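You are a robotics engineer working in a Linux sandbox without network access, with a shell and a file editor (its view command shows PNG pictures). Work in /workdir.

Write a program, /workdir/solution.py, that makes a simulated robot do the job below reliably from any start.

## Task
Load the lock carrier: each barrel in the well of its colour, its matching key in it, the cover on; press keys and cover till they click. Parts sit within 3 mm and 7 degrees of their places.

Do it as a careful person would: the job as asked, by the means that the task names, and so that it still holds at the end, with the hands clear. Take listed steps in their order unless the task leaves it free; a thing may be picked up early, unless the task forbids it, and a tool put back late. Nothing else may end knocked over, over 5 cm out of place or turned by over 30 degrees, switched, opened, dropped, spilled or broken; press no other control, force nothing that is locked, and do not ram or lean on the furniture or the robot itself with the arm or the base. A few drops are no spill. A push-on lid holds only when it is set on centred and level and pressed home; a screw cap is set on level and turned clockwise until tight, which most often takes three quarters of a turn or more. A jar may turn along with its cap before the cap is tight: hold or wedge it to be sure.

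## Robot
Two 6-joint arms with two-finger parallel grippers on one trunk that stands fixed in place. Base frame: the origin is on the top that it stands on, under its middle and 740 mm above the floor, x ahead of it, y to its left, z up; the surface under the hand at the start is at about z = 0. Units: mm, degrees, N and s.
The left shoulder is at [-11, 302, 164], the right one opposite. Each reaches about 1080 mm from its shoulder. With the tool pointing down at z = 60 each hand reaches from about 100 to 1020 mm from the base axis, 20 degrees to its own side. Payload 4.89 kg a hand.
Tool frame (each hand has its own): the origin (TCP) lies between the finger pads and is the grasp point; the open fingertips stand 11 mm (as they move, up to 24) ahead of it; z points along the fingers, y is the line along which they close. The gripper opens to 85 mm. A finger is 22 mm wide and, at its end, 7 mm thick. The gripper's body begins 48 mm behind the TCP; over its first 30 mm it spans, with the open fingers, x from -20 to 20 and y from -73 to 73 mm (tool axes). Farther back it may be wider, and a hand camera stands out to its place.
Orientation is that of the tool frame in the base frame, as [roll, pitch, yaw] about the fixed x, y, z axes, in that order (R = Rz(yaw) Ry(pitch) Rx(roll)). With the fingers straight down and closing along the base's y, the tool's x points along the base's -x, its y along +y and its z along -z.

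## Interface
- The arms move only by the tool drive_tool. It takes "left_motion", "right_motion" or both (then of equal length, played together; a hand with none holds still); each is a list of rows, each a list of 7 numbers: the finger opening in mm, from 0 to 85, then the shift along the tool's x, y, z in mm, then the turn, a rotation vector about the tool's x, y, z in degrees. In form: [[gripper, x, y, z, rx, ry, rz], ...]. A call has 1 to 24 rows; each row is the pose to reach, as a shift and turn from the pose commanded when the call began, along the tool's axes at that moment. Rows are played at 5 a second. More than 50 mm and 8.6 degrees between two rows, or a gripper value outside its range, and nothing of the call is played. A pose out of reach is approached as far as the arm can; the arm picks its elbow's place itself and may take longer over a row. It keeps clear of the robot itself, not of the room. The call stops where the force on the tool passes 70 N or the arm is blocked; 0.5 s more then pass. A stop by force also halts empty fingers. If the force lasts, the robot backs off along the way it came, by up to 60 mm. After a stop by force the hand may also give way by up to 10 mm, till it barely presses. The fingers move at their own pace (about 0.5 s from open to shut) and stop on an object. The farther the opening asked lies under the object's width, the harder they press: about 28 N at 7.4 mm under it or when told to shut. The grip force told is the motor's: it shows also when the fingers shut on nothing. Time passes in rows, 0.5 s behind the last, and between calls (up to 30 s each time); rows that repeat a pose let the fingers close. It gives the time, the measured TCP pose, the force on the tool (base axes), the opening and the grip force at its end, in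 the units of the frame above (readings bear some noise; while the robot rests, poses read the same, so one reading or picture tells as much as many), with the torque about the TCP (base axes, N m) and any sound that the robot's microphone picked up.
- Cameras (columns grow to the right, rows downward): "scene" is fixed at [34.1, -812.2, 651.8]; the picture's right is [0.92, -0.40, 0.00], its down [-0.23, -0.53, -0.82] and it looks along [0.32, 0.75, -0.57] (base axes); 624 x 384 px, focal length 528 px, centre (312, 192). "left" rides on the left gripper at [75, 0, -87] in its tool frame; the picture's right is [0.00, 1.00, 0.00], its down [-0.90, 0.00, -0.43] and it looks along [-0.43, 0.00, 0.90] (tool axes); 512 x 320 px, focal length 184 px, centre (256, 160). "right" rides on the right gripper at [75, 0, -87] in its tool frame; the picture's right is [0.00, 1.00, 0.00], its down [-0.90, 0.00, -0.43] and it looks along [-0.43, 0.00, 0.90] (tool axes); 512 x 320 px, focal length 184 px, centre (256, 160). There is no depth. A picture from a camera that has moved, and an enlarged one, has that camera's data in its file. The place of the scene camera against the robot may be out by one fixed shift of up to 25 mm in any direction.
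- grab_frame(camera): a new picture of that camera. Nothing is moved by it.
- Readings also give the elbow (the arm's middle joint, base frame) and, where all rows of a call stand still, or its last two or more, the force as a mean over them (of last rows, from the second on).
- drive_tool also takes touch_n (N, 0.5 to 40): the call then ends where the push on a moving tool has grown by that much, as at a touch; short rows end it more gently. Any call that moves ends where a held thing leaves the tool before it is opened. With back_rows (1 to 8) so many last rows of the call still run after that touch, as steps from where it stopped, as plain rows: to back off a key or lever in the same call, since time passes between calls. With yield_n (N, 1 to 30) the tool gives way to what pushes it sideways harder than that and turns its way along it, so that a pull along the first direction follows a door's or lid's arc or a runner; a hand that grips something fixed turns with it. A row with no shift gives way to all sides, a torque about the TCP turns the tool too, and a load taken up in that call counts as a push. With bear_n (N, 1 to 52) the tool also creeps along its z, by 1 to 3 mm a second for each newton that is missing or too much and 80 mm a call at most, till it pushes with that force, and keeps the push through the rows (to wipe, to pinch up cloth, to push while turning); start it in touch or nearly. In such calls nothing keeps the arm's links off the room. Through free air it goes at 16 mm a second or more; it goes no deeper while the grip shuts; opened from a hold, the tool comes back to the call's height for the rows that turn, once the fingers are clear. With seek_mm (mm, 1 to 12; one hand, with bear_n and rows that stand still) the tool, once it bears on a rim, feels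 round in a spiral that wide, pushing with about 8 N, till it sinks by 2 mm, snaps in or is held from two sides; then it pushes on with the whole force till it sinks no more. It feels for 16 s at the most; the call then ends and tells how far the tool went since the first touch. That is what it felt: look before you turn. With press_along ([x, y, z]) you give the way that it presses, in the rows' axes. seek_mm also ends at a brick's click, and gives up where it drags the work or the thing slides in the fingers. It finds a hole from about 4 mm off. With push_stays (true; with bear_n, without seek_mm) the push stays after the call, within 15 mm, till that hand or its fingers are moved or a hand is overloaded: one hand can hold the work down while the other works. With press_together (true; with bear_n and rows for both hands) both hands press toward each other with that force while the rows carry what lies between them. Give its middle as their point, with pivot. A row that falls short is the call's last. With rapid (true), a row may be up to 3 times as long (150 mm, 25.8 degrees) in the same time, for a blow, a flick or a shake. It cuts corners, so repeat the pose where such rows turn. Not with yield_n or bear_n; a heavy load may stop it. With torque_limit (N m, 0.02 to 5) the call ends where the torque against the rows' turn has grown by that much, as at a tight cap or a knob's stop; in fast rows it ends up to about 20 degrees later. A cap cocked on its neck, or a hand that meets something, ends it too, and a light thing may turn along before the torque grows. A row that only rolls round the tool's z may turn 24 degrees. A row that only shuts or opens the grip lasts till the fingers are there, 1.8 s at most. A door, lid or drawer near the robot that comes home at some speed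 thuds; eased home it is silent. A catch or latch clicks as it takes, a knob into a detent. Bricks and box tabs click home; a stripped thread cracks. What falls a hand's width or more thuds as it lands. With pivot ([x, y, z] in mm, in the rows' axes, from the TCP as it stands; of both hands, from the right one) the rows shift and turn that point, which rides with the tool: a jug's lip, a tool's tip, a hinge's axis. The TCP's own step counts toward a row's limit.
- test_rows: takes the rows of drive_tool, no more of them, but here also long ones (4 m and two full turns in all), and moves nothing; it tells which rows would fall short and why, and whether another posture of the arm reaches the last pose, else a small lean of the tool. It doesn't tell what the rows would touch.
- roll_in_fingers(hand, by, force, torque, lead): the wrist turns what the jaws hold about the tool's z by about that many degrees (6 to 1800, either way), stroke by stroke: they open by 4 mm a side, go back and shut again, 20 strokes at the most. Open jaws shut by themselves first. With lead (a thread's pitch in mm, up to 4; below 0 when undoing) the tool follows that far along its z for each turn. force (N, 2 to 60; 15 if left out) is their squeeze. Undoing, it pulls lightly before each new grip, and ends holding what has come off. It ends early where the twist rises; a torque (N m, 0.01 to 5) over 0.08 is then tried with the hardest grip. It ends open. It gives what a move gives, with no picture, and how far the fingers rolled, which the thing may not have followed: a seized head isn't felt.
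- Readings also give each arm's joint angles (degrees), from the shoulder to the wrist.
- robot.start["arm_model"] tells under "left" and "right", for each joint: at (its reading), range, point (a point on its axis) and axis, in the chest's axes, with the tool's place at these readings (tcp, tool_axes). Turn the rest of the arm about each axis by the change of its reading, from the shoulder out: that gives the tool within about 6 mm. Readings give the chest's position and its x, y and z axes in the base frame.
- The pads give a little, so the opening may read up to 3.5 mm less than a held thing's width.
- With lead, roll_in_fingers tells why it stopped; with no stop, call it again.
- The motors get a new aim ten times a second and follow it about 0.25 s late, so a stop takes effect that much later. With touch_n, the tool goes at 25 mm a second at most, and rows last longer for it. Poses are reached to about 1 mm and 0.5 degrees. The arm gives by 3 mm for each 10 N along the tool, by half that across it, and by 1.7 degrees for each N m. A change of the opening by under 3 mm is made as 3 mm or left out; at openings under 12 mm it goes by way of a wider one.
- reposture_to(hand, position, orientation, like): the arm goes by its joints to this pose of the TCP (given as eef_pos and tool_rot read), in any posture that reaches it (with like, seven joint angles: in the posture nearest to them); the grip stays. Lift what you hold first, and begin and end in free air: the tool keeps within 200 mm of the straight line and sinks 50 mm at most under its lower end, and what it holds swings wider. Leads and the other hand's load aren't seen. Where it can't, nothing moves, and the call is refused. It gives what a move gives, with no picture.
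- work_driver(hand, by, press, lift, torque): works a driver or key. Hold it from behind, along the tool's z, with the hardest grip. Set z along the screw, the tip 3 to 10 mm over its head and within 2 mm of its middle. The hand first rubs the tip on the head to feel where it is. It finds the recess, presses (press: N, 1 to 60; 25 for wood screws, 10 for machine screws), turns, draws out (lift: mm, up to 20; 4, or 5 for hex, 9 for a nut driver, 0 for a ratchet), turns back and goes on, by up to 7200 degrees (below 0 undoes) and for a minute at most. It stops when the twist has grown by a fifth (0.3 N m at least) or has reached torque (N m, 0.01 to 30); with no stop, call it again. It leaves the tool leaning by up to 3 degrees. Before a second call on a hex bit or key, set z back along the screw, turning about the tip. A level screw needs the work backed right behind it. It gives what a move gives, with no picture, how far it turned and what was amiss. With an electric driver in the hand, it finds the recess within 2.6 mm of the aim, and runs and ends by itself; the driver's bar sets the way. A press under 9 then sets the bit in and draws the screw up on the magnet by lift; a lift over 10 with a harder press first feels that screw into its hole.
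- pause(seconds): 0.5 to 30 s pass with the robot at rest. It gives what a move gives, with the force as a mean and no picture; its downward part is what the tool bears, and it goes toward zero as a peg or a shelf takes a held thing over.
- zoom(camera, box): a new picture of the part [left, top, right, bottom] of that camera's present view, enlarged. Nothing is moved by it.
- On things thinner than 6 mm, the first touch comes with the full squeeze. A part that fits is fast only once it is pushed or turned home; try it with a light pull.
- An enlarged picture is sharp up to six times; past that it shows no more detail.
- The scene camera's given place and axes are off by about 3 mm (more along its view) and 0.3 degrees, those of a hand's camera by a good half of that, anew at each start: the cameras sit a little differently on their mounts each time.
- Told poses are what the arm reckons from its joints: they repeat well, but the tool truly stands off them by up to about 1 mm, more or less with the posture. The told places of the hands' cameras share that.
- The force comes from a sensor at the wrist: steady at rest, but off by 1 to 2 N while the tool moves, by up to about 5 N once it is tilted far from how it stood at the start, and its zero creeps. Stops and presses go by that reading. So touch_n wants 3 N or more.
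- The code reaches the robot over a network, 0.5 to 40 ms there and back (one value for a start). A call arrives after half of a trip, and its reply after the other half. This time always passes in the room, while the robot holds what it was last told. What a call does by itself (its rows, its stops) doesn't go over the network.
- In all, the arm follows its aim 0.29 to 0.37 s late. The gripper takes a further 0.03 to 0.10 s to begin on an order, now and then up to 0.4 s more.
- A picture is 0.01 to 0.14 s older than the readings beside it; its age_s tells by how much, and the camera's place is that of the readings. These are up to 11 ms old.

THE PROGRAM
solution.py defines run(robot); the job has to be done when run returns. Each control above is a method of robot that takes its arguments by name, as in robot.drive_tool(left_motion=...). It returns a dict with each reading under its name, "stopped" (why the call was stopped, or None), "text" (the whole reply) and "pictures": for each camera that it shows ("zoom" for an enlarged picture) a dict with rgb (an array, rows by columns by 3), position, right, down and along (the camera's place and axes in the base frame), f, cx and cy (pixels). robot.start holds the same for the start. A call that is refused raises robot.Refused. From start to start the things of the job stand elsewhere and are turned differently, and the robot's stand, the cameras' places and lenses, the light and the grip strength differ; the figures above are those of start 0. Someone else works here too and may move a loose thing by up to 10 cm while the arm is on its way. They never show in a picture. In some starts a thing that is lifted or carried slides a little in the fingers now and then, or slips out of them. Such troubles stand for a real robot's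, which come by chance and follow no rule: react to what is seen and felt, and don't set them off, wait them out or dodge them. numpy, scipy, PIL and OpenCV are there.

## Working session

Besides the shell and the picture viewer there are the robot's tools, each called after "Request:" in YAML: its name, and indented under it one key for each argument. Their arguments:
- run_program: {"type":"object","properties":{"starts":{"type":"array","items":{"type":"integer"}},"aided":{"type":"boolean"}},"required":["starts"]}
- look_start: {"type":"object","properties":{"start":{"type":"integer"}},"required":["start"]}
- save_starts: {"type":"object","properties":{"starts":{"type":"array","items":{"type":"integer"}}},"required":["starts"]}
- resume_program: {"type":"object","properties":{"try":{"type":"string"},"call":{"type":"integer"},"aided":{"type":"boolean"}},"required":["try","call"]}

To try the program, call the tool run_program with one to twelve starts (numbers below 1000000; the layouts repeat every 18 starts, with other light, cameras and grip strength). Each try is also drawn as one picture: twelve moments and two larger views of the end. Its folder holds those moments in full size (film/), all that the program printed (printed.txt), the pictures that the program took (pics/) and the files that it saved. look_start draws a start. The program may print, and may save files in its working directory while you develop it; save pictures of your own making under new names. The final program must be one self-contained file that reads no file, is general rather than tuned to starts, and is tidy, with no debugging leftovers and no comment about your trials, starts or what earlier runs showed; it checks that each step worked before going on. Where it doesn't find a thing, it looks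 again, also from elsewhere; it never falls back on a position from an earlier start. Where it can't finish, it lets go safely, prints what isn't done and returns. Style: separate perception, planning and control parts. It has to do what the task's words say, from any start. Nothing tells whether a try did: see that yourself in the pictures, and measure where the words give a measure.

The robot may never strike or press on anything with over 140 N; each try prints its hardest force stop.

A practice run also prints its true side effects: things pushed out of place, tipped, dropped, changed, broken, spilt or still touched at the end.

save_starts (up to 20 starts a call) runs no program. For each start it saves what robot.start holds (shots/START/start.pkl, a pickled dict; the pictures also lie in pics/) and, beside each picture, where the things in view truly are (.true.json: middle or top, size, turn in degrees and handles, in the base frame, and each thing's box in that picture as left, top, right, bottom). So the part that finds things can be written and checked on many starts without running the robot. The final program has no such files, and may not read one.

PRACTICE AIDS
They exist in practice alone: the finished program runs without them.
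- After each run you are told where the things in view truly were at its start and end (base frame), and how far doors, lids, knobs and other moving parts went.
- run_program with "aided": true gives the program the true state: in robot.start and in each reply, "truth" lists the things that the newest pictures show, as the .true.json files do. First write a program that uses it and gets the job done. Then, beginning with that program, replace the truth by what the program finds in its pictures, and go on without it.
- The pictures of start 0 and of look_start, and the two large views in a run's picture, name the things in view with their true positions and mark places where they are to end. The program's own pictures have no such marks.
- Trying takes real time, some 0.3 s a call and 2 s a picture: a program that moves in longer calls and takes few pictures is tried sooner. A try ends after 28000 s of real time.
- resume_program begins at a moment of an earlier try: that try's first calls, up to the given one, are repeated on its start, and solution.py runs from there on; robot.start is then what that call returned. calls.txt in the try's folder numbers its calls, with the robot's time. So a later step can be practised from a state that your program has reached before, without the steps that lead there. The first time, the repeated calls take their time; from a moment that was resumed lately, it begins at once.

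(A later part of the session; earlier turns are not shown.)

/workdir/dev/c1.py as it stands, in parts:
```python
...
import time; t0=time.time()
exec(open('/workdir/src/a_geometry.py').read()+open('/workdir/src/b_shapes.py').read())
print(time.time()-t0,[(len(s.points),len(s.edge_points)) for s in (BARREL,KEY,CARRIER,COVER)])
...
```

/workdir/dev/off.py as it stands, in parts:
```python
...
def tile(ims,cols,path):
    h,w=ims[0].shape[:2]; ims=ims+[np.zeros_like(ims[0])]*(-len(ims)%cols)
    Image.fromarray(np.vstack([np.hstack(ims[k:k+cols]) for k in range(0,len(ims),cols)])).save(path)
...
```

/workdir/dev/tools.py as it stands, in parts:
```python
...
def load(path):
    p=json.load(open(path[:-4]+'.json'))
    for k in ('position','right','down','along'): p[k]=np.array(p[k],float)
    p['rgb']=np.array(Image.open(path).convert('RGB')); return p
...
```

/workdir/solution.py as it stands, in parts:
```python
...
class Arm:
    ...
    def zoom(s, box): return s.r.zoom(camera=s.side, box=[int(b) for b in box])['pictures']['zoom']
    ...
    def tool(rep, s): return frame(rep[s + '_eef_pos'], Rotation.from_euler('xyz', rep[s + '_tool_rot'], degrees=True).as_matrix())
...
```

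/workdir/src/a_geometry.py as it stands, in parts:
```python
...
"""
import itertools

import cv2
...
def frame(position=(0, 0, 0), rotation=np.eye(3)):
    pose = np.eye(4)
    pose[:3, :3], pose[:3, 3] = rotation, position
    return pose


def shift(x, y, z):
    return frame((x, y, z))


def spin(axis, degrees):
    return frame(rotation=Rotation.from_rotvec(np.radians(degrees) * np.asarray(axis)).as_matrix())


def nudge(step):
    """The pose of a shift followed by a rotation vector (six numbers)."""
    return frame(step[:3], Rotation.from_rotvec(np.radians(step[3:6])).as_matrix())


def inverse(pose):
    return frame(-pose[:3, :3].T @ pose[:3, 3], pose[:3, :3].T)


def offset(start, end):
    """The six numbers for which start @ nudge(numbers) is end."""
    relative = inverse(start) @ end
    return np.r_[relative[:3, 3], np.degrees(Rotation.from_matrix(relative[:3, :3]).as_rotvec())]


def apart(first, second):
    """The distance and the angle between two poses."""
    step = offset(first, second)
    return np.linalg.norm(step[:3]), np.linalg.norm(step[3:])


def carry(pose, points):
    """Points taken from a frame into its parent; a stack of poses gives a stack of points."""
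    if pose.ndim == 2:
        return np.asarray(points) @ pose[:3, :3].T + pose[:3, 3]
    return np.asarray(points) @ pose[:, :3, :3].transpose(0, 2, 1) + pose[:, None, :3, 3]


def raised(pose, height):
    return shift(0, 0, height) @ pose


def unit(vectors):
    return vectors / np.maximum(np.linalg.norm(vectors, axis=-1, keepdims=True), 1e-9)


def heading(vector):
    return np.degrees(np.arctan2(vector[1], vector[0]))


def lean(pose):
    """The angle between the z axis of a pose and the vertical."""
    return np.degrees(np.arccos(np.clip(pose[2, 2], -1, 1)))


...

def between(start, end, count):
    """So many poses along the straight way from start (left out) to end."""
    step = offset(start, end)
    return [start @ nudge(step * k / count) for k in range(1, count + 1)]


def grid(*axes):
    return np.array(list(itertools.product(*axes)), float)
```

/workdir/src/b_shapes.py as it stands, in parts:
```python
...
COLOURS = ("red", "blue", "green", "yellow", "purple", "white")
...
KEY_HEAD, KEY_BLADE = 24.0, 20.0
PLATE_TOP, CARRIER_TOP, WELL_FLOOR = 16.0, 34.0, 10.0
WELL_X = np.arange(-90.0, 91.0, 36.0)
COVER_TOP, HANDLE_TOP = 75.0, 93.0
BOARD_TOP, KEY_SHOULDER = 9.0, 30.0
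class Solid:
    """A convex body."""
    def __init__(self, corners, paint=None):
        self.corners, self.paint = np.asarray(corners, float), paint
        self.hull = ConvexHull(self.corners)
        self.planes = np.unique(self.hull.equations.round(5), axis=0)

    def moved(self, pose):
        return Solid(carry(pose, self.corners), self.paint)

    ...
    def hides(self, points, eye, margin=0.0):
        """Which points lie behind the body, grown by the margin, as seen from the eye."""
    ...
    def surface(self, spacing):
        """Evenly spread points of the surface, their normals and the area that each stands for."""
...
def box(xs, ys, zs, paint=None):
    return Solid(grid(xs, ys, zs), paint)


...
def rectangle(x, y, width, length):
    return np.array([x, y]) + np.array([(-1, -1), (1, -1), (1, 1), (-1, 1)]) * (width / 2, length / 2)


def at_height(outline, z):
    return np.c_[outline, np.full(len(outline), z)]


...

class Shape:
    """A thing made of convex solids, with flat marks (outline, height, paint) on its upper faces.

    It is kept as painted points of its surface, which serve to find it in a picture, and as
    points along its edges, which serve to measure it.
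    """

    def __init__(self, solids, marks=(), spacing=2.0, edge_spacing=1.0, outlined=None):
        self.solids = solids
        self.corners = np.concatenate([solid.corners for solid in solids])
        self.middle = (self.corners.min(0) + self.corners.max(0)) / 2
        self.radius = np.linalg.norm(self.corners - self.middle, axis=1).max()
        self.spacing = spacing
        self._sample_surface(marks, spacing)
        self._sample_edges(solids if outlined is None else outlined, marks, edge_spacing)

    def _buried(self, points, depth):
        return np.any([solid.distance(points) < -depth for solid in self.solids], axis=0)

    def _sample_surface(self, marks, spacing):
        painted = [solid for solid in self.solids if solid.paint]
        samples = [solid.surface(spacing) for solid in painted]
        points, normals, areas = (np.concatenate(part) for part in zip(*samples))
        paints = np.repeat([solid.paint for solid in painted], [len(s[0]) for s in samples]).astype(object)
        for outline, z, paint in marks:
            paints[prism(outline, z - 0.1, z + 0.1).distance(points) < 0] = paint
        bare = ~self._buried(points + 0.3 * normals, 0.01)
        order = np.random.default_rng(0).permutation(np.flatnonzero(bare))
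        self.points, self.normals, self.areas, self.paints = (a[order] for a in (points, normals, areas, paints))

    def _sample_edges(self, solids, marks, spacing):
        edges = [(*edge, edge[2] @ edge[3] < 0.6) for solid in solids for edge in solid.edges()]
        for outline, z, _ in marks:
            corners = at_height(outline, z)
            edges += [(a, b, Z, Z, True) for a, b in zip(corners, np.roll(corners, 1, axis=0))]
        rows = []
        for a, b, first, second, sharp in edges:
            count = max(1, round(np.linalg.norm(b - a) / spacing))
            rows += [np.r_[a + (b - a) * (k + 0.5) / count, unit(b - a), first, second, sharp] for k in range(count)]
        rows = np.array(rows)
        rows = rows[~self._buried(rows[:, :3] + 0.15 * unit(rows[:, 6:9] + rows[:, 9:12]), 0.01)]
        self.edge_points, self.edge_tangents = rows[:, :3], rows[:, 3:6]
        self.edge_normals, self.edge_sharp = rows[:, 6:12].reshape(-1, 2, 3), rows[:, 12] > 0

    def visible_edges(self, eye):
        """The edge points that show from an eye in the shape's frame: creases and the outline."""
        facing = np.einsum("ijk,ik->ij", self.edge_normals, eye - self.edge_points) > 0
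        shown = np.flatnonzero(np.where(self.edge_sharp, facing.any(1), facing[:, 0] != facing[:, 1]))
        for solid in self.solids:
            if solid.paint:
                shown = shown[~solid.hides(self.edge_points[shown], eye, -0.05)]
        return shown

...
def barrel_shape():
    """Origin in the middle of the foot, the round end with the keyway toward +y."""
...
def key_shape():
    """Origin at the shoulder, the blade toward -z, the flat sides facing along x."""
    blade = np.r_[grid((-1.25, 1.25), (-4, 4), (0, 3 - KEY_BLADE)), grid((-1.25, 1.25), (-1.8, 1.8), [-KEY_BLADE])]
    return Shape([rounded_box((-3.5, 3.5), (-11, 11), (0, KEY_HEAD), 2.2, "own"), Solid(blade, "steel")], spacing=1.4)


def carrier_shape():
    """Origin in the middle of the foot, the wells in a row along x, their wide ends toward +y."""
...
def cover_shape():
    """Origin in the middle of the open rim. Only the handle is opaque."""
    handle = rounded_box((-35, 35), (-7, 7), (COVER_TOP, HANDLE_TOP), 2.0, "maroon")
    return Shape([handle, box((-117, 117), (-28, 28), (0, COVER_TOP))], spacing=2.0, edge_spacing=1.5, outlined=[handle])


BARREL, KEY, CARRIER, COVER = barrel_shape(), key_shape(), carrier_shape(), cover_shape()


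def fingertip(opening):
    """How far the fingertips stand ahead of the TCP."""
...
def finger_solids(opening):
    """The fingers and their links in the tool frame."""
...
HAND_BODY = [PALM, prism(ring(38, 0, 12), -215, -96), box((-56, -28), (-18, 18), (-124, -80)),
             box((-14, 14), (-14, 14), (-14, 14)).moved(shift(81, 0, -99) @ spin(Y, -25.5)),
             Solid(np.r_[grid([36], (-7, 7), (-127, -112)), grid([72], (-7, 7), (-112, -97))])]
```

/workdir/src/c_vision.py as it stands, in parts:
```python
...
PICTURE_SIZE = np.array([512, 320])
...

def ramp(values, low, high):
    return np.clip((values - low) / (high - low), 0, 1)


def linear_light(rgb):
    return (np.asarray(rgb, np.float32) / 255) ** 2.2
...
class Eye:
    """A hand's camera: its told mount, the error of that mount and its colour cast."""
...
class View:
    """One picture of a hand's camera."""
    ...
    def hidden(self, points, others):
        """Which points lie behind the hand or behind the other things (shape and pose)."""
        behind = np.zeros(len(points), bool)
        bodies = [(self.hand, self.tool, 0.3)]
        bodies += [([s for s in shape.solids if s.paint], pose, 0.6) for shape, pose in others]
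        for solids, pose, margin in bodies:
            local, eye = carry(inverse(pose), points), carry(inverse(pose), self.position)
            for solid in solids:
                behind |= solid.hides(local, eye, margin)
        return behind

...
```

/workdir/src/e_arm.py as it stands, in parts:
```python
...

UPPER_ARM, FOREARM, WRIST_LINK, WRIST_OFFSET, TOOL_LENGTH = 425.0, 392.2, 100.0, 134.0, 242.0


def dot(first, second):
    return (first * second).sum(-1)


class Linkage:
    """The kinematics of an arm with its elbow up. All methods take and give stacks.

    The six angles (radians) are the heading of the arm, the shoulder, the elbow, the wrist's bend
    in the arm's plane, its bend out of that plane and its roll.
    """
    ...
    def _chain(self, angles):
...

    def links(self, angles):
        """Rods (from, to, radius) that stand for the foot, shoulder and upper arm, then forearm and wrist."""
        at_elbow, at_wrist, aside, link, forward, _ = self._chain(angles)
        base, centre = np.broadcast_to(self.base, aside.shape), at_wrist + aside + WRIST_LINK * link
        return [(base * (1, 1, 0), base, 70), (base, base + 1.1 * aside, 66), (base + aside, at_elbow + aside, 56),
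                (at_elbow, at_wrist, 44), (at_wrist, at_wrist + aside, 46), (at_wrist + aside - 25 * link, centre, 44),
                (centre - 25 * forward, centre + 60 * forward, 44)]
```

View /workdir/pics/m2.png

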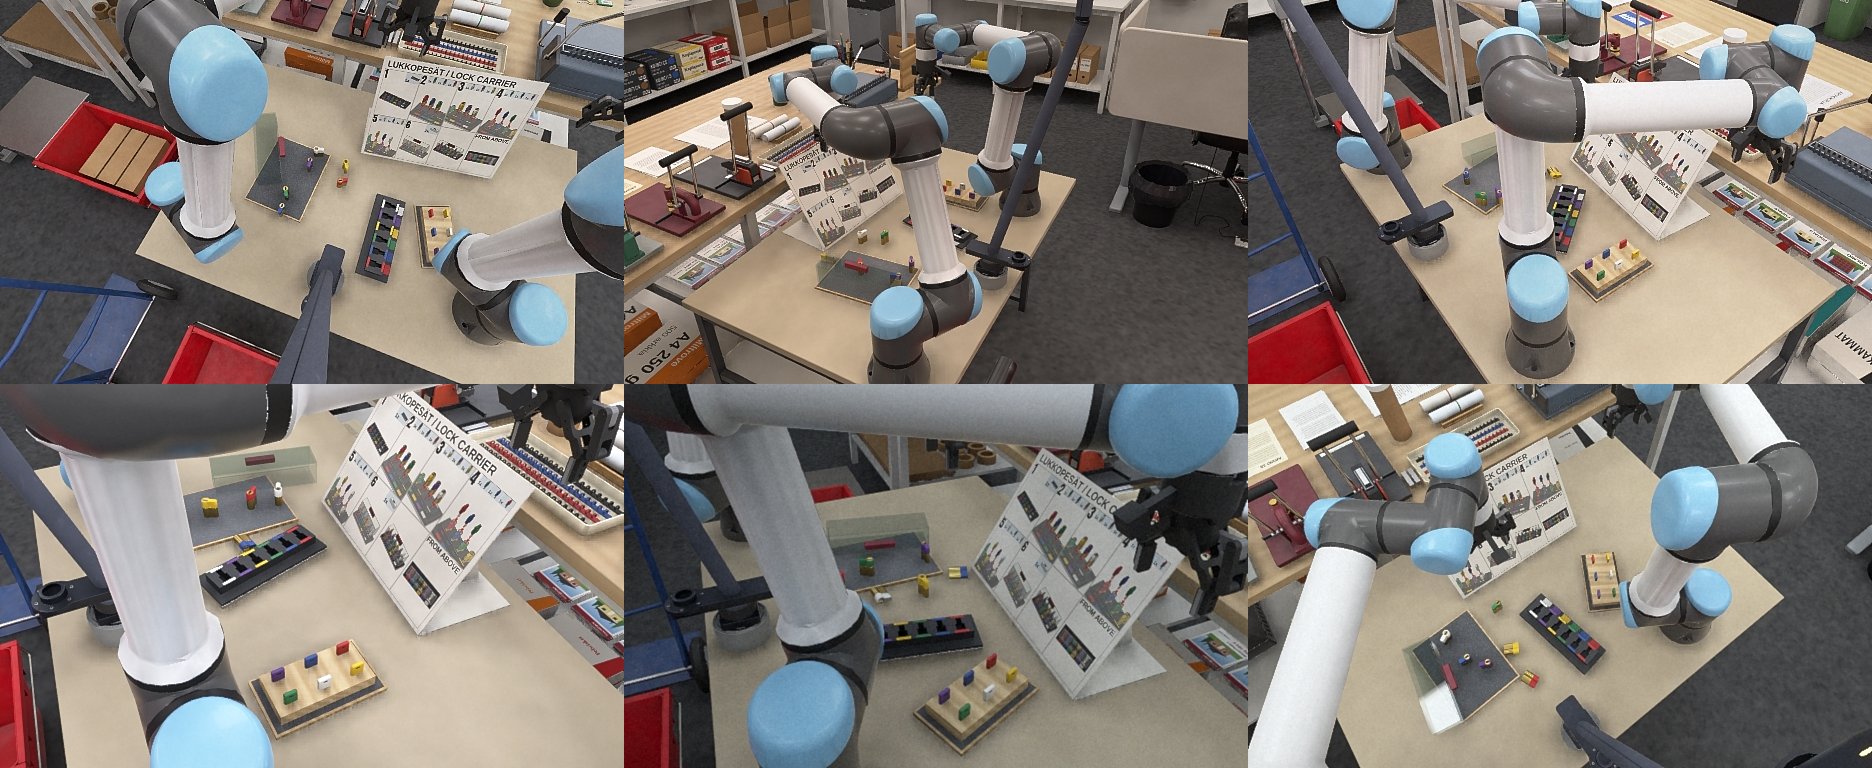

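```bash
cd /workdir; python - <<'EOF'
import re
p='src/a_geometry.py'; s=open(p).read()
s=s.replace("import itertools\n","import functools\nimport itertools\nfrom collections import namedtuple\n")
s=s.replace('''def heading(vector):''','''def dot(first, second):
    return (first * second).sum(-1)


def ramp(values, low, high):
    return np.clip((values - low) / (high - low), 0, 1)


def heading(vector):''')
s=s.replace('''def between(start, end, count):
    """So many poses along the straight way from start (left out) to end."""
    step = offset(start, end)
    return [start @ nudge(step * k / count) for k in range(1, count + 1)]
''','''def between(start, end, stride, turn):
    """Poses on the straight way from start (left out) to end, no more than a stride and a turn apart."""
    step, (distance, angle) = offset(start, end), apart(start, end)
    count = int(max(distance / stride, angle / turn)) + 1
    return [start @ nudge(step * k / count) for k in range(1, count + 1)]


def spread_out(places, headings):
    """A level pose for every place and heading."""
    poses = np.tile(np.array([spin(Z, angle) for angle in headings]), (len(places), 1, 1))
    poses[:, :3, 3] = np.repeat(places, len(headings), axis=0)
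    return poses
''')
s=s.replace('''def lean(pose):
    """The angle between the z axis of a pose and the vertical."""
    return np.degrees(np.arccos(np.clip(pose[2, 2], -1, 1)))
''','''def lean(poses):
    """The angle between the z axis of a pose and the upward vertical."""
    return np.degrees(np.arccos(np.clip(poses[..., 2, 2], -1, 1)))
''')
open(p,'w').write(s)

p='src/b_shapes.py'; s=open(p).read()
s=s.replace("PLATE_TOP, CARRIER_TOP, WELL_FLOOR = 16.0, 34.0, 10.0","PLATE_TOP, CARRIER_TOP = 16.0, 34.0")
s=s.replace('''        self.planes = np.unique(self.hull.equations.round(5), axis=0)
''','''        self.planes = np.unique(self.hull.equations.round(5), axis=0)
        self.low, self.high = self.corners.min(0), self.corners.max(0)
''')
s=s.replace('''    It is kept as painted points of its surface, which serve to find it in a picture, and as
    points along its edges, which serve to measure it.
''','''    It is kept as painted points of its surface, which serve to find it in a picture, as points
    along its edges, which serve to measure it, and as plain blocks, which the hands keep clear of.
''')
s=s.replace('''        self.spacing = spacing
        self._sample_surface(marks, spacing)''','''        self.spacing = spacing
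        self.opaque = [solid for solid in solids if solid.paint != "glass"]
        self.blocks = [solid if len(solid.planes) <= 6 else box(*zip(solid.low, solid.high)) for solid in solids]
        self.skin = skin(self.blocks, 3 * spacing)
        self._sample_surface(marks, spacing)''')
s=s.replace('''    def _buried(self, points, depth):
        return np.any([solid.distance(points) < -depth for solid in self.solids], axis=0)

    def _sample_surface(self, marks, spacing):
        painted = [solid for solid in self.solids if solid.paint]
        samples = [solid.surface(spacing) for solid in painted]
        points, normals, areas = (np.concatenate(part) for part in zip(*samples))
        paints = np.repeat([solid.paint for solid in painted], [len(s[0]) for s in samples]).astype(object)
''','''    def _buried(self, points, paint=None):
        return np.any([solid.distance(points) < -0.01 for solid in self.solids if paint in (None, solid.paint)], axis=0)

    def _sample_surface(self, marks, spacing):
        samples = [solid.surface(spacing * (1 if solid in self.opaque else 4)) for solid in self.solids]
        points, normals, areas = (np.concatenate(part) for part in zip(*samples))
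        paints = np.repeat([solid.paint for solid in self.solids], [len(s[0]) for s in samples]).astype(object)
''')
s=s.replace("bare = ~self._buried(points + 0.3 * normals, 0.01)","bare = ~self._buried(points + 0.3 * normals)")
old=s[s.index("    def _sample_edges"):s.index("    def visible_edges")]
s=s.replace(old,'''    def _sample_edges(self, solids, marks, spacing):
        edges = [(*edge, edge[2] @ edge[3] < 0.6, solid.paint) for solid in solids for edge in solid.edges()]
        for outline, z, _ in marks:
            corners = at_height(outline, z)
            edges += [(a, b, Z, Z, True, None) for a, b in zip(corners, np.roll(corners, 1, axis=0))]
        rows = [np.zeros((0, 13))]
        for a, b, first, second, sharp, paint in edges:
            count = max(1, round(np.linalg.norm(b - a) / spacing))
            points = a + np.outer((np.arange(count) + 0.5) / count, b - a)
            lost = self._buried(points + 0.15 * unit(first + second))
            if paint and sharp:
                lost |= self._buried(points + 0.15 * (first - second), paint)
                lost |= self._buried(points + 0.15 * (second - first), paint)
            rows.append(np.c_[points, np.tile(np.r_[unit(b - a), first, second, sharp], (count, 1))][~lost])
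        rows = np.concatenate(rows)
        self.edge_points, self.edge_tangents = rows[:, :3], rows[:, 3:6]
        self.edge_normals, self.edge_sharp = rows[:, 6:12].reshape(-1, 2, 3), rows[:, 12] > 0

''')
s=s.replace('''        for solid in self.solids:
            if solid.paint:
                shown = shown[~solid.hides(self.edge_points[shown], eye, -0.05)]
''','''        for solid in self.opaque:
            shown = shown[~solid.hides(self.edge_points[shown], eye, -0.05)]
''')
s=s.replace('''class Shape:''','''def skin(solids, spacing):
    """Points all over some solids."""
    return np.concatenate([np.r_[solid.corners, solid.surface(spacing)[0]] for solid in solids])


class Shape:''')
s=s.replace("(0, KEY_HEAD), 2.2,","(0, KEY_HEAD), 2.0,")
s=s.replace("(COVER_TOP, HANDLE_TOP), 2.0,","(COVER_TOP, HANDLE_TOP), 3.0,")
s=s.replace('''    return Shape([handle, box((-117, 117), (-28, 28), (0, COVER_TOP))], spacing=2.0, edge_spacing=1.5, outlined=[handle])
''','''    shell = box((-117, 117), (-28, 28), (0, COVER_TOP), "glass")
    return Shape([handle, shell], spacing=2.5, edge_spacing=1.5, outlined=[handle])


def board_shape():
    """The barrels' board, with its dark mat. Origin in the middle of the foot."""
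    mat = (rectangle(0, 0, 180, 240), BOARD_TOP, "dark")
    return Shape([box((-95, 95), (-125, 125), (0, BOARD_TOP), "wood")], [mat], spacing=6.0, edge_spacing=4.0, outlined=[])


def leaflet_shape():
    """The leaflet on its stand. Origin in the middle of its front foot, leaning back toward +x."""
    wedge = Solid(np.r_[grid((0, 193), (-210, 210), [0]), grid([150], (-210, 210), [265])], "white")
    return Shape([wedge], spacing=14.0, outlined=[])
''')
s=s.replace('''BARREL, KEY, CARRIER, COVER = barrel_shape(), key_shape(), carrier_shape(), cover_shape()
''','''BARREL, KEY, CARRIER, COVER = barrel_shape(), key_shape(), carrier_shape(), cover_shape()
BOARD, LEAFLET = board_shape(), leaflet_shape()
KEY_SOCKET = Shape([box((-34, 34), (-40, 40), (-KEY_SHOULDER, 0), "wood")], spacing=8.0, outlined=[])
''')
open(p,'w').write(s)

p='src/c_vision.py'; s=open(p).read()
s=s.replace('''def ramp(values, low, high):
    return np.clip((values - low) / (high - low), 0, 1)


''','')
s=s.replace("bodies += [([s for s in shape.solids if s.paint], pose, 0.6) for shape, pose in others]","bodies += [(shape.opaque, pose, 0.6) for shape, pose in others]")
open(p,'w').write(s)
p='src/e_arm.py'; s=open(p).read()
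s=s.replace('''def dot(first, second):
    return (first * second).sum(-1)


''','')
s=s[:s.index("    def links(self")]+'''    def rods(self, angles):
        """Rods (from, to, radius) for the foot, the shoulder, the upper arm, the forearm, the wrist and the hand."""
        at_elbow, at_wrist, aside, link, forward, _ = self._chain(angles)
        base, centre = np.broadcast_to(self.base, aside.shape), at_wrist + aside + WRIST_LINK * link
        tools = self.tools(angles)
        return [(base * (1, 1, 0), base, 70), (base, base + 1.1 * aside, 66), (base + aside, at_elbow + aside, 54),
                (at_elbow, at_wrist, 44), (at_wrist, at_wrist + aside, 46), (at_wrist + aside - 25 * link, centre, 44),
                (centre - 25 * forward, centre + 60 * forward, 44),
                *[(*carry(tools, ends).transpose(1, 0, 2), radius) for *ends, radius in HAND_RODS]]


def rod_gap(points, rod):
    """The least distance from each stack of points to a rod."""
    start, end, radius = rod
    along, relative = (end - start)[..., None, :], points - start[..., None, :]
    share = np.clip(dot(relative, along) / dot(along, along), 0, 1)
    return np.linalg.norm(relative - share[..., None] * along, axis=-1).min(-1) - radius


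@functools.lru_cache(None)
def hand_skin(opening):
    fingers = finger_solids(opening)
    return np.r_[skin(fingers[:4], 5.0), skin(fingers[4:] + HAND_BODY, 13.0)]


class Room:
    """The space that an arm has: between the things, the trunk and the other arm."""

    def __init__(self, linkage, solids, other_arm):
        self.linkage, self.solids, self.rods = linkage, solids + [BENCH], TRUNK + other_arm

    def with_solids(self, solids):
        return Room(self.linkage, self.solids[:-1] + solids, self.rods[len(TRUNK):])

    def _gaps(self, points, solids, far):
        low, high = points.min(1), points.max(1)
        gaps = np.full((len(points), len(solids)), far)
        for k, solid in enumerate(solids):
            near = ((low < solid.high + far) & (high > solid.low - far)).all(1)
            if near.any():
                gaps[near, k] = np.minimum(solid.distance(points[near]).min(1), far)
        return gaps

    def gaps(self, poses, points, far=20.0):
        """For each pose: how near the points that ride on it come to each solid, up to so far."""
        return self._gaps(carry(poses, points), self.solids, far)

    def reaches(self, tools, load=None):
        """Which tool poses the arm reaches while it, and the load's points, stay clear of the robot."""
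        angles, clear = self.linkage.angles(tools)
        rods = self.linkage.rods(angles[clear])
        good = np.ones(clear.sum(), bool)
        for k, (start, end, radius) in enumerate(rods[2:], 2):
            points = start[:, None] + np.linspace(0, 1, 12 if k < 4 else 4)[:, None] * (end - start)[:, None]
            for rod in self.rods + (rods[:3] if k > 3 else []):
                good &= rod_gap(points, rod) > radius + ROBOT_MARGIN
            if k < 7:
                good &= self._gaps(points, self.solids, radius + 21.0).min(1) > radius + 20
                good &= points[..., 2].min(1) > radius + 20
        if load is not None:
            for rod in self.rods + rods[:4]:
                good &= rod_gap(carry(tools[clear], load[::6]), rod) > ROBOT_MARGIN
        clear[clear] = good
        return clear

    def passes(self, tools, points, margin):
        """Which tool poses keep the points off the solids and the table."""
        return (self.gaps(tools, points).min(1) > margin) & (carry(tools, points)[..., 2].min(1) > margin)

    def route(self, start, goal, opening, load=None):
        """Tool poses that lead up from start, across and down to goal, or None."""
        points = hand_skin(round(opening)) if load is None else np.r_[hand_skin(round(opening)), load]
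        for height in CRUISING_HEIGHTS:
            first, last = (hoisted(pose, points, height) for pose in (start, goal))
            ends, reached = self.linkage.angles(np.array([first, last]))
            if not reached[1]:
                continue
            for bulge in (0.0, 0.3, 0.6):
                share = np.linspace(0, 1, int(np.abs(ends[1] - ends[0]).max() / 0.04) + 3)[1:, None]
                angles = ends[0] + share * (ends[1] - ends[0]) + bulge * np.sin(np.pi * share) * OUTWARD
                across = self.linkage.tools(angles)
                lowest = np.minimum(*(self.gaps(pose[None], points).min() for pose in (first, last)))
                if self.passes(across, points, min(15.0, lowest - 1)).all() and self.reaches(across[1:], load).all():
                    return [first, *across, goal]
        return None


def hoisted(tool, points, height):
    """The tool raised, if need be, till none of its points is below a height."""
    return raised(tool, max(0.0, height - carry(tool, points)[:, 2].min()))
'''
s=s.replace('''UPPER_ARM, FOREARM, WRIST_LINK, WRIST_OFFSET, TOOL_LENGTH = 425.0, 392.2, 100.0, 134.0, 242.0
''','''UPPER_ARM, FOREARM, WRIST_LINK, WRIST_OFFSET, TOOL_LENGTH = 425.0, 392.2, 100.0, 134.0, 242.0
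HAND_RODS = [((0, 0, -200), (0, 0, -110), 40), ((0, -40, -60), (0, 40, -60), 35),
             ((0, -25, 5), (0, 25, 5), 22), ((50, 0, -115), (81, 0, -99), 20)]
TRUNK = [(np.array([0, 0, 0.0]), np.array([0, 0, 110.0]), 42), (np.array([-15, 0, 120.0]), np.array([-190, 0, 760.0]), 14)]
BENCH = box((690, 1500), (-1500, 1500), (0, 600))
ROBOT_MARGIN = 22.0
CRUISING_HEIGHTS = (92, 125, 170, 230, 290)
OUTWARD = np.array([0, 0.6, -1.0, -0.4, 0, 0])
DOWN = spin(Y, 180)
''')
open(p,'w').write(s)
EOF
cat > src/g_hand.py <<'EOF'


# ======================================================================================
# Control: the hands
# ======================================================================================

class Trouble(Exception):
    """A step did not work out."""


class Hand:
    """An arm with its gripper and its camera."""

    def __init__(self, robot, side):
        self.robot, self.side = robot, side
        self.linkage = Linkage(robot.start["arm_model"][side], robot.start["chest position"])
        self.clicks = 0
        self._read(robot.start)
        self.aim, self.opening = self.tool, 85.0
        self.eye = Eye(robot.start["pictures"][side], self.tool)
        self.rest = shift(490, -430 * self.linkage.inward, 330) @ DOWN

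    def _read(self, reply):
        turn = Rotation.from_euler("xyz", reply[f"{self.side}_tool_rot"], degrees=True)
        self.tool = frame(reply[f"{self.side}_eef_pos"], turn.as_matrix())
        self.width = reply[f"{self.side}_gripper_width"]
        self.force = np.array(reply[f"{self.side}_force"])
        self.clicks += any(word in str(reply.get("heard")) for word in ("snap", "click"))

    def _rows(self, poses):
        """Poses as rows, their rotation vectors running on without a jump."""
        rows, turn = [], np.zeros(3)
        for pose in poses:
            step = offset(self.aim, pose)
            turn = min(step[3:], step[3:] - 360 * unit(step[3:]), key=lambda option: np.linalg.norm(option - turn))
            rows.append([float(self.opening), *step[:3].tolist(), *turn.tolist()])
        return {f"{self.side}_motion": rows}

    def _drive(self, poses, **options):
        """One call. Gives why it was stopped, or None."""
        try:
            reply = self.robot.drive_tool(**self._rows(poses), **options)
        except self.robot.Refused as refusal:
            raise Trouble(f"the {self.side} arm refused a move: {refusal}") from refusal
        self._read(reply)
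        lag = offset(poses[-1], self.tool)
        followed = not reply["stopped"] and np.abs(lag).max() < 1.5
        self.aim = poses[-1] @ nudge(0.4 * lag) if followed else self.tool
        return reply["stopped"]

    def can_follow(self, poses):
        """Whether the robot itself finds a way within reach."""
        picked = np.unique(np.linspace(0, len(poses) - 1, 24).round().astype(int))
        try:
            return "fall short" not in self.robot.test_rows(**self._rows([poses[k] for k in picked]))["text"]
        except self.robot.Refused:
            return True

    def follow(self, waypoints, pace=1.0):
        """Move through free air."""
        fine = [self.aim]
        for waypoint in waypoints:
            fine += between(fine[-1], waypoint, 8 * pace, 1.3 * pace)
        poses = [self.aim]
        for pose, following in zip(fine[1:], fine[2:]):
            distance, angle = apart(poses[-1], following)
            if distance > 44 * pace or angle > 7 * pace:
                poses.append(pose)
        poses = poses[1:] + [fine[-1]] * 2
        while poses:
            count = next((k for k, pose in enumerate(poses[:22]) if apart(self.aim, pose)[1] > 105), min(len(poses), 22))
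            stopped = self._drive(poses[:count])
            if stopped:
                raise Trouble(f"the {self.side} arm {stopped}")
            if np.max(np.array(apart(self.tool, poses[count - 1])) - (12, 5)) > 0:
                raise Trouble(f"the {self.side} arm fell short")
            poses = poses[count:]

    def feel(self, goal, force):
        """Move straight and slowly. Gives whether something was touched on the way."""
        poses = between(self.aim, goal, 4.0, 2.0)
        for first in range(0, len(poses), 24):
            if self._drive(poses[first:first + 24], touch_n=force):
                return True
        return False

    def press(self, force, **options):
        """Push straight down with a force."""
        downward = self.aim[:3, :3].T @ -Z
        self._drive([self.aim] * 6, bear_n=force, press_along=downward.tolist(), **options)

    def grip(self, opening):
        self.opening = opening
        self._drive([self.aim] * 3)

    def overview(self):
        """The camera's whole picture."""
        return self.robot.grab_frame(camera=self.side)["pictures"][self.side]

    def view(self, point, span):
        """A picture enlarged about a point, so that its height covers about so many mm there."""
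        local = carry(inverse(self.tool @ self.eye.mount), point)
        local[2] = max(local[2], 30.0)
        size = np.clip(round(span * self.eye.focal / local[2] / 5), 11, 64) * np.array([8, 5])
        corner = np.clip(np.round((PICTURE_SIZE - size) / 2 + self.eye.focal * local[:2] / local[2]), 0, PICTURE_SIZE - size)
        picture = self.robot.zoom(camera=self.side, box=[int(edge) for edge in (*corner, *(corner + size))])
        return View(self.eye, picture["pictures"]["zoom"], self.width)
EOF
cat > src/f_plan.py <<'EOF'


# ======================================================================================
# Planning: viewpoints
# ======================================================================================

def viewpoints(room, hand, point, distance, slant):
    """Tool poses whose camera sees a point from a distance, the nearest at hand first.

    The slant is the angle between the line of sight and the tool's z axis.
    """
    camera = hand.eye.mount[:3, 3] + distance * carry(spin(Y, -slant), Z)
    tools = np.array([frame(point) @ spin(Z, yaw) @ DOWN @ spin(Y, pitch) @ frame(-camera)
                      for yaw in range(0, 360, 15) for pitch in (10, 25, -5)])
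    tools = tools[room.reaches(tools)]
    tools = tools[room.passes(tools, hand_skin(85), 20.0)]
    angles = room.linkage.angles(np.r_[tools, [hand.tool]])[0]
    return tools[np.argsort(np.abs(angles[:-1] - angles[-1]).max(1) + np.abs(170 - lean(tools)) / 15)]
EOF
cat > dev/x8.py <<'EOF'
import json
def run(robot):
    T = {}
    class Spy:
        def __getattr__(s, n):
            f = getattr(robot, n)
            if not callable(f) or n == 'Refused': return f
            def g(**k):
                r = f(**k); T.update({t['name']: t for t in r.get('truth', [])}); return r
            return g
    T.update({t['name']: t for t in robot.start['truth']})
    L, R = Hand(Spy(), 'left'), Hand(Spy(), 'right'); log = []
    def room(h):
        o = R if h is L else L
        leaf = [b.moved(shift(450, -110, 0)) for b in LEAFLET.blocks]
        return Room(h.linkage, leaf + [box((50, 500), (-450, 400), (0, 105))], o.linkage.rods(o.linkage.angles(o.tool[None])[0]))
    def go(h, t):
        way = room(h).route(h.tool, t, 85)
        if way is None: print('no way', h.side, t[:3, 3].round()); return False
        if not h.can_follow(way): print('cannot', h.side, t[:3, 3].round())
        h.follow(way); return True
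    def station(h, p, names):
        c = h.eye.mount[:3, 3] + 400 * carry(spin(Y, -12), Z)
        go(h, frame(p) @ DOWN @ spin(Y, 10) @ frame(-c))
        h.overview(); log.append((h.side, 'wide'))
        for dx in (-105, 105): h.view(np.add(p, (dx, 0, 0)), 280); log.append((h.side, 'tile'))
        for n in names:
            if n in T: h.view(np.array(T[n]['centre']) + (0, 0, 8 * ('key' in n)), 330 if 'cover' in n or 'carrier' in n else 110); log.append((h.side, n))
    def calib(h):
        c = np.array(T['lock carrier']['centre']); vs = viewpoints(room(h), h, c, 270, 15); done = []
        for t in vs:
            if all(abs(heading(carry(spin(Z, -heading(d[:3, 0])), t[:3, 0]))) > 55 for d in done) and len(done) < 3 and go(h, t):
                done.append(t); h.view(c, 240); log.append((h.side, 'calib'))
    go(R, R.rest)
    station(L, (300, -40, 0), ['lock carrier'])
    station(L, (300, 170, 0), [c + ' lock barrel' for c in COLOURS] + ['clear carrier cover'])
    calib(L); go(L, L.rest)
    station(R, (300, -280, 0), [c + ' door key' for c in COLOURS])
    calib(R)
    json.dump(dict(T=T, log=log), open('truth.json', 'w'))
EOF
cat src/[a-z]_*.py dev/x8.py > solution.py; time python -c "exec(open('solution.py').read()); print([len(s.points) for s in (BARREL,KEY,COVER,CARRIER,BOARD,LEAFLET)],len(hand_skin(85)),[len(s.skin) for s in (BARREL,KEY,COVER)])"
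```

```text
[1318, 970, 1289, 7266, 2859, 1903] 1009 [281, 140, 1345]
real	0m0.533s
user	0m0.678s
sys	0m0.082s
```

Request:
run_program:
  starts: [36,37]
  aided: true

```text
start 36: the program ran to its end; ended at 1 s after 22 calls; force stops 0; side effects: none; picture: runs/011_start36/film.png
truly, at the start (base frame, mm): lock carrier middle [277.0, -73.0, 17.0], turned 134.0 degrees; red lock barrel middle [220.0, 118.0, 30.0], turned 54.0 degrees; blue lock barrel middle [216.0, 170.0, 30.0], turned 55.0 degrees; green lock barrel middle [350.0, 87.0, 30.0], turned -159.0 degrees; yellow lock barrel middle [255.0, 223.0, 30.0], turned -153.0 degrees; purple lock barrel middle [272.0, 154.0, 30.0], turned -153.0 degrees; white lock barrel middle [435.0, 149.0, 30.0], turned 45.0 degrees; red door key middle [308.0, -250.0, 32.0], turned -77.0 degrees; blue door key middle [253.0, -263.0, 32.0], turned -77.0 degrees; yellow door key middle [318.0, -293.0, 32.0], turned -77.0 degrees; purple door key middle [199.0, -275.0, 32.0], turned -77.0 degrees; white door key middle [263.0, -306.0, 32.0], turned -77.0 degrees; clear carrier cover middle [422.0, 253.0, 37.0], turned 15.0 degrees; lock carrier leaflet middle [606.0, -113.0, 133.0], turned -89.0 degrees; comb binder lever middle [820.0, -580.0, 382.0], turned to -0.0 degrees (shut 0.0, open 72.0); staple strip middle [830.0, 150.0, 240.0], turned 90.0 degrees
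truly, at the end (base frame, mm): lock carrier middle [277.0, -73.0, 17.0], turned 134.0 degrees; red lock barrel middle [220.0, 118.0, 30.0], turned 54.0 degrees; blue lock barrel middle [216.0, 170.0, 30.0], turned 55.0 degrees; green lock barrel middle [350.0, 87.0, 30.0], turned -159.0 degrees; yellow lock barrel middle [255.0, 223.0, 30.0], turned -153.0 degrees; purple lock barrel middle [272.0, 154.0, 30.0], turned -153.0 degrees; white lock barrel middle [435.0, 149.0, 30.0], turned 45.0 degrees; red door key middle [308.0, -250.0, 32.0], turned -77.0 degrees; blue door key middle [253.0, -263.0, 32.0], turned -77.0 degrees; yellow door key middle [318.0, -293.0, 32.0], turned -77.0 degrees; purple door key middle [199.0, -275.0, 32.0], turned -77.0 degrees; white door key middle [263.0, -306.0, 32.0], turned -77.0 degrees; clear carrier cover middle [422.0, 253.0, 37.0], turned 15.0 degrees; lock carrier leaflet middle [606.0, -113.0, 133.0], turned -89.0 degrees; comb binder lever middle [820.0, -580.0, 382.0], turned to -0.0 degrees (shut 0.0, open 72.0); staple strip middle [830.0, 150.0, 240.0], turned 90.0 degrees
truly, parts that move: comb binder lever turns from 0 (shut) to 72 (open) degrees: -0 at the start, -0 to -0 on the way, -0 at the end
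no way right [ 490. -430.  330.]
no way left [345. -40. 301.]
no way left [345. 170. 301.]
no way left [490. 430. 330.]
no way right [ 345. -279.  301.]

start 37: the program ran to its end; ended at 1 s after 22 calls; force stops 0; side effects: none; picture: runs/011_start37/film.png
truly, at the start (base frame, mm): lock carrier middle [171.0, -115.0, 17.0], turned 1.0 degrees; red lock barrel middle [290.0, 44.0, 21.0], turned 33.0 degrees; green lock barrel middle [193.0, 192.0, 30.0], turned -64.0 degrees; yellow lock barrel middle [347.0, 51.0, 21.0], turned -63.0 degrees; purple lock barrel middle [308.0, 159.0, 30.0], turned -81.0 degrees; white lock barrel middle [362.0, 147.0, 30.0], turned 15.0 degrees; red door key middle [275.0, -229.0, 32.0], turned -71.0 degrees; blue door key middle [222.0, -247.0, 32.0], turned -71.0 degrees; green door key middle [183.0, -307.0, 32.0], turned -71.0 degrees; yellow door key middle [289.0, -270.0, 32.0], turned -71.0 degrees; purple door key middle [169.0, -265.0, 32.0], turned -71.0 degrees; white door key middle [236.0, -288.0, 32.0], turned -71.0 degrees; clear carrier cover middle [318.0, 297.0, 37.0], turned 27.0 degrees; heavy stapler lever middle [761.0, 150.0, 370.0], turned to -0.0 degrees (shut 0.0, open 72.0); staple strip middle [780.0, 150.0, 240.0], turned 90.0 degrees; staple strip middle [790.0, 29.0, 148.0], turned 90.0 degrees
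truly, at the end (base frame, mm): lock carrier middle [171.0, -115.0, 17.0], turned 1.0 degrees; red lock barrel middle [290.0, 44.0, 21.0], turned 33.0 degrees; green lock barrel middle [193.0, 192.0, 30.0], turned -64.0 degrees; yellow lock barrel middle [347.0, 51.0, 21.0], turned -63.0 degrees; purple lock barrel middle [308.0, 159.0, 30.0], turned -81.0 degrees; white lock barrel middle [362.0, 147.0, 30.0], turned 15.0 degrees; red door key middle [275.0, -229.0, 32.0], turned -71.0 degrees; blue door key middle [222.0, -247.0, 32.0], turned -71.0 degrees; green door key middle [183.0, -307.0, 32.0], turned -71.0 degrees; yellow door key middle [289.0, -270.0, 32.0], turned -71.0 degrees; purple door key middle [169.0, -265.0, 32.0], turned -71.0 degrees; white door key middle [236.0, -288.0, 32.0], turned -71.0 degrees; clear carrier cover middle [318.0, 297.0, 37.0], turned 27.0 degrees; heavy stapler lever middle [761.0, 150.0, 370.0], turned to -0.0 degrees (shut 0.0, open 72.0); staple strip middle [780.0, 150.0, 240.0], turned 90.0 degrees; staple strip middle [790.0, 29.0, 148.0], turned 90.0 degrees
truly, parts that move: heavy stapler lever turns from 0 (shut) to 72 (open) degrees: -0 at the start, -0 to -0 on the way, -0 at the end
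no way right [ 490. -430.  330.]
no way left [345. -40. 300.]
no way left [345. 170. 300.]
no way left [490. 430. 330.]
no way right [ 345. -280.  301.]
```

```bash
cd /workdir; cat > dev/p1.py <<'EOF'
exec(open('/workdir/dev/off.py').read())
import pickle
class Fake: start=pickle.load(open('shots/0/start.pkl','rb'))
L,R=Hand(Fake,'left'),Hand(Fake,'right')
print(L.tool.round(2),R.rest.round(2))
room=Room(R.linkage,[],L.linkage.rods(L.linkage.angles(L.tool[None])[0]))
print(R.linkage.angles(np.array([R.tool,R.rest])))
print(room.reaches(np.array([R.tool,R.rest])),room.passes(np.array([R.tool,R.rest]),hand_skin(85),15))
rods=R.linkage.rods(R.linkage.angles(R.tool[None])[0])
for k,(a,b,r) in enumerate(rods):
    P=a[:,None]+np.linspace(0,1,4)[:,None]*(b-a)[:,None]
    print(k,a.round(),b.round(),[int(rod_gap(P,x)[0]-r) for x in TRUNK+rods[:3]])
EOF
python dev/p1.py
```

```text
[[ -1.   -0.    0.  474.5]
 [ -0.    1.   -0.   16.6]
 [ -0.   -0.   -1.  291.2]
 [  0.    0.    0.    1. ]] [[  -1.    0.    0.  490.]
 [   0.    1.    0. -430.]
 [  -0.    0.   -1.  330.]
 [   0.    0.    0.    1.]]
(array([[-4.15396064e-01, -1.76323279e-01,  1.85613334e+00,
         1.68140696e+00,  7.04331411e-04, -4.15395502e-01],
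       [-3.40299395e-01, -1.97503726e-01,  1.79007069e+00,
         1.59256696e+00,  4.08749546e-17, -3.40299395e-01]]), array([ True,  True]))
[ True  True] [ True  True]
0 [[  60. -420.    0.]] [[  60. -420.  164.]] [312, 342, -140, -136, 10]
1 [[  60. -420.  164.]] [[ 119. -285.  164.]] [205, 238, -136, -132, -106]
2 [[ 114. -297.  164.]] [[  46. -267.  582.]] [226, 254, 10, -119, -108]
3 [[  -8. -390.  582.]] [[ 349. -547.  540.]] [526, 352, 293, 297, 36]
4 [[ 349. -547.  540.]] [[ 403. -425.  540.]] [637, 606, 374, 378, 276]
5 [[ 380. -414.  540.]] [[ 494. -465.  540.]] [621, 584, 379, 364, 253]
6 [[ 494. -465.  565.]] [[ 494. -465.  480.]] [686, 690, 424, 411, 366]
7 [[ 494. -465.  498.]] [[ 494. -465.  408.]] [659, 679, 390, 375, 357]
8 [[ 494. -505.  358.]] [[ 494. -425.  358.]] [620, 649, 370, 343, 339]
9 [[ 495. -490.  293.]] [[ 495. -440.  293.]] [622, 658, 361, 337, 346]
10 [[ 444. -465.  413.]] [[ 413. -465.  397.]] [622, 638, 335, 327, 304]
```

```bash
cd /workdir; sed -i 's/            if k < 7:/            if 2 < k < 7:/' src/e_arm.py; sed -i 's/hand_skin(85), 20.0)/hand_skin(85), 18.0)/' src/f_plan.py; cat src/[a-z]_*.py dev/x8.py > solution.py
```

```text
(no output)
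```

Request:
run_program:
  starts: [36]
  aided: true

```text
start 36: the program ran to its end; ended at 30 s after 52 calls; force stops 0; side effects: none; picture: runs/012_start36/film.png
truly, at the start (base frame, mm): lock carrier middle [277.0, -73.0, 17.0], turned 134.0 degrees; red lock barrel middle [220.0, 118.0, 30.0], turned 54.0 degrees; blue lock barrel middle [216.0, 170.0, 30.0], turned 55.0 degrees; green lock barrel middle [350.0, 87.0, 30.0], turned -159.0 degrees; yellow lock barrel middle [255.0, 223.0, 30.0], turned -153.0 degrees; purple lock barrel middle [272.0, 154.0, 30.0], turned -153.0 degrees; white lock barrel middle [435.0, 149.0, 30.0], turned 45.0 degrees; red door key middle [308.0, -250.0, 32.0], turned -77.0 degrees; blue door key middle [253.0, -263.0, 32.0], turned -77.0 degrees; yellow door key middle [318.0, -293.0, 32.0], turned -77.0 degrees; purple door key middle [199.0, -275.0, 32.0], turned -77.0 degrees; white door key middle [263.0, -306.0, 32.0], turned -77.0 degrees; clear carrier cover middle [422.0, 253.0, 37.0], turned 15.0 degrees; lock carrier leaflet middle [606.0, -113.0, 133.0], turned -89.0 degrees; comb binder lever middle [820.0, -580.0, 382.0], turned to -0.0 degrees (shut 0.0, open 72.0); staple strip middle [830.0, 150.0, 240.0], turned 90.0 degrees
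truly, at the end (base frame, mm): lock carrier middle [277.0, -73.0, 17.0], turned 134.0 degrees; red lock barrel middle [220.0, 118.0, 30.0], turned 54.0 degrees; blue lock barrel middle [216.0, 170.0, 30.0], turned 55.0 degrees; green lock barrel middle [350.0, 87.0, 30.0], turned -159.0 degrees; yellow lock barrel middle [255.0, 223.0, 30.0], turned -153.0 degrees; purple lock barrel middle [272.0, 154.0, 30.0], turned -153.0 degrees; white lock barrel middle [435.0, 149.0, 30.0], turned 45.0 degrees; red door key middle [308.0, -250.0, 32.0], turned -77.0 degrees; blue door key middle [253.0, -263.0, 32.0], turned -77.0 degrees; green door key middle [209.0, -318.0, 32.0], turned -77.0 degrees; yellow door key middle [318.0, -293.0, 32.0], turned -77.0 degrees; purple door key middle [199.0, -275.0, 32.0], turned -77.0 degrees; white door key middle [263.0, -306.0, 32.0], turned -77.0 degrees; clear carrier cover middle [422.0, 253.0, 37.0], turned 15.0 degrees; barrel board middle [330.0, 173.0, 5.0], turned -91.0 degrees; key board middle [258.0, -284.0, 15.0], turned -77.0 degrees
truly, parts that move: comb binder lever turns from 0 (shut) to 72 (open) degrees: -0 at the start, -0 to -0 on the way, -0 at the end; heavy stapler lever turns from 0 (shut) to 72 (open) degrees: -0 at the start, -0 to -0 on the way, -0 at the end; seal press lever turns from 0 (shut) to 72 (open) degrees: -0 at the start, -0 to -0 on the way, -0 at the end
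```

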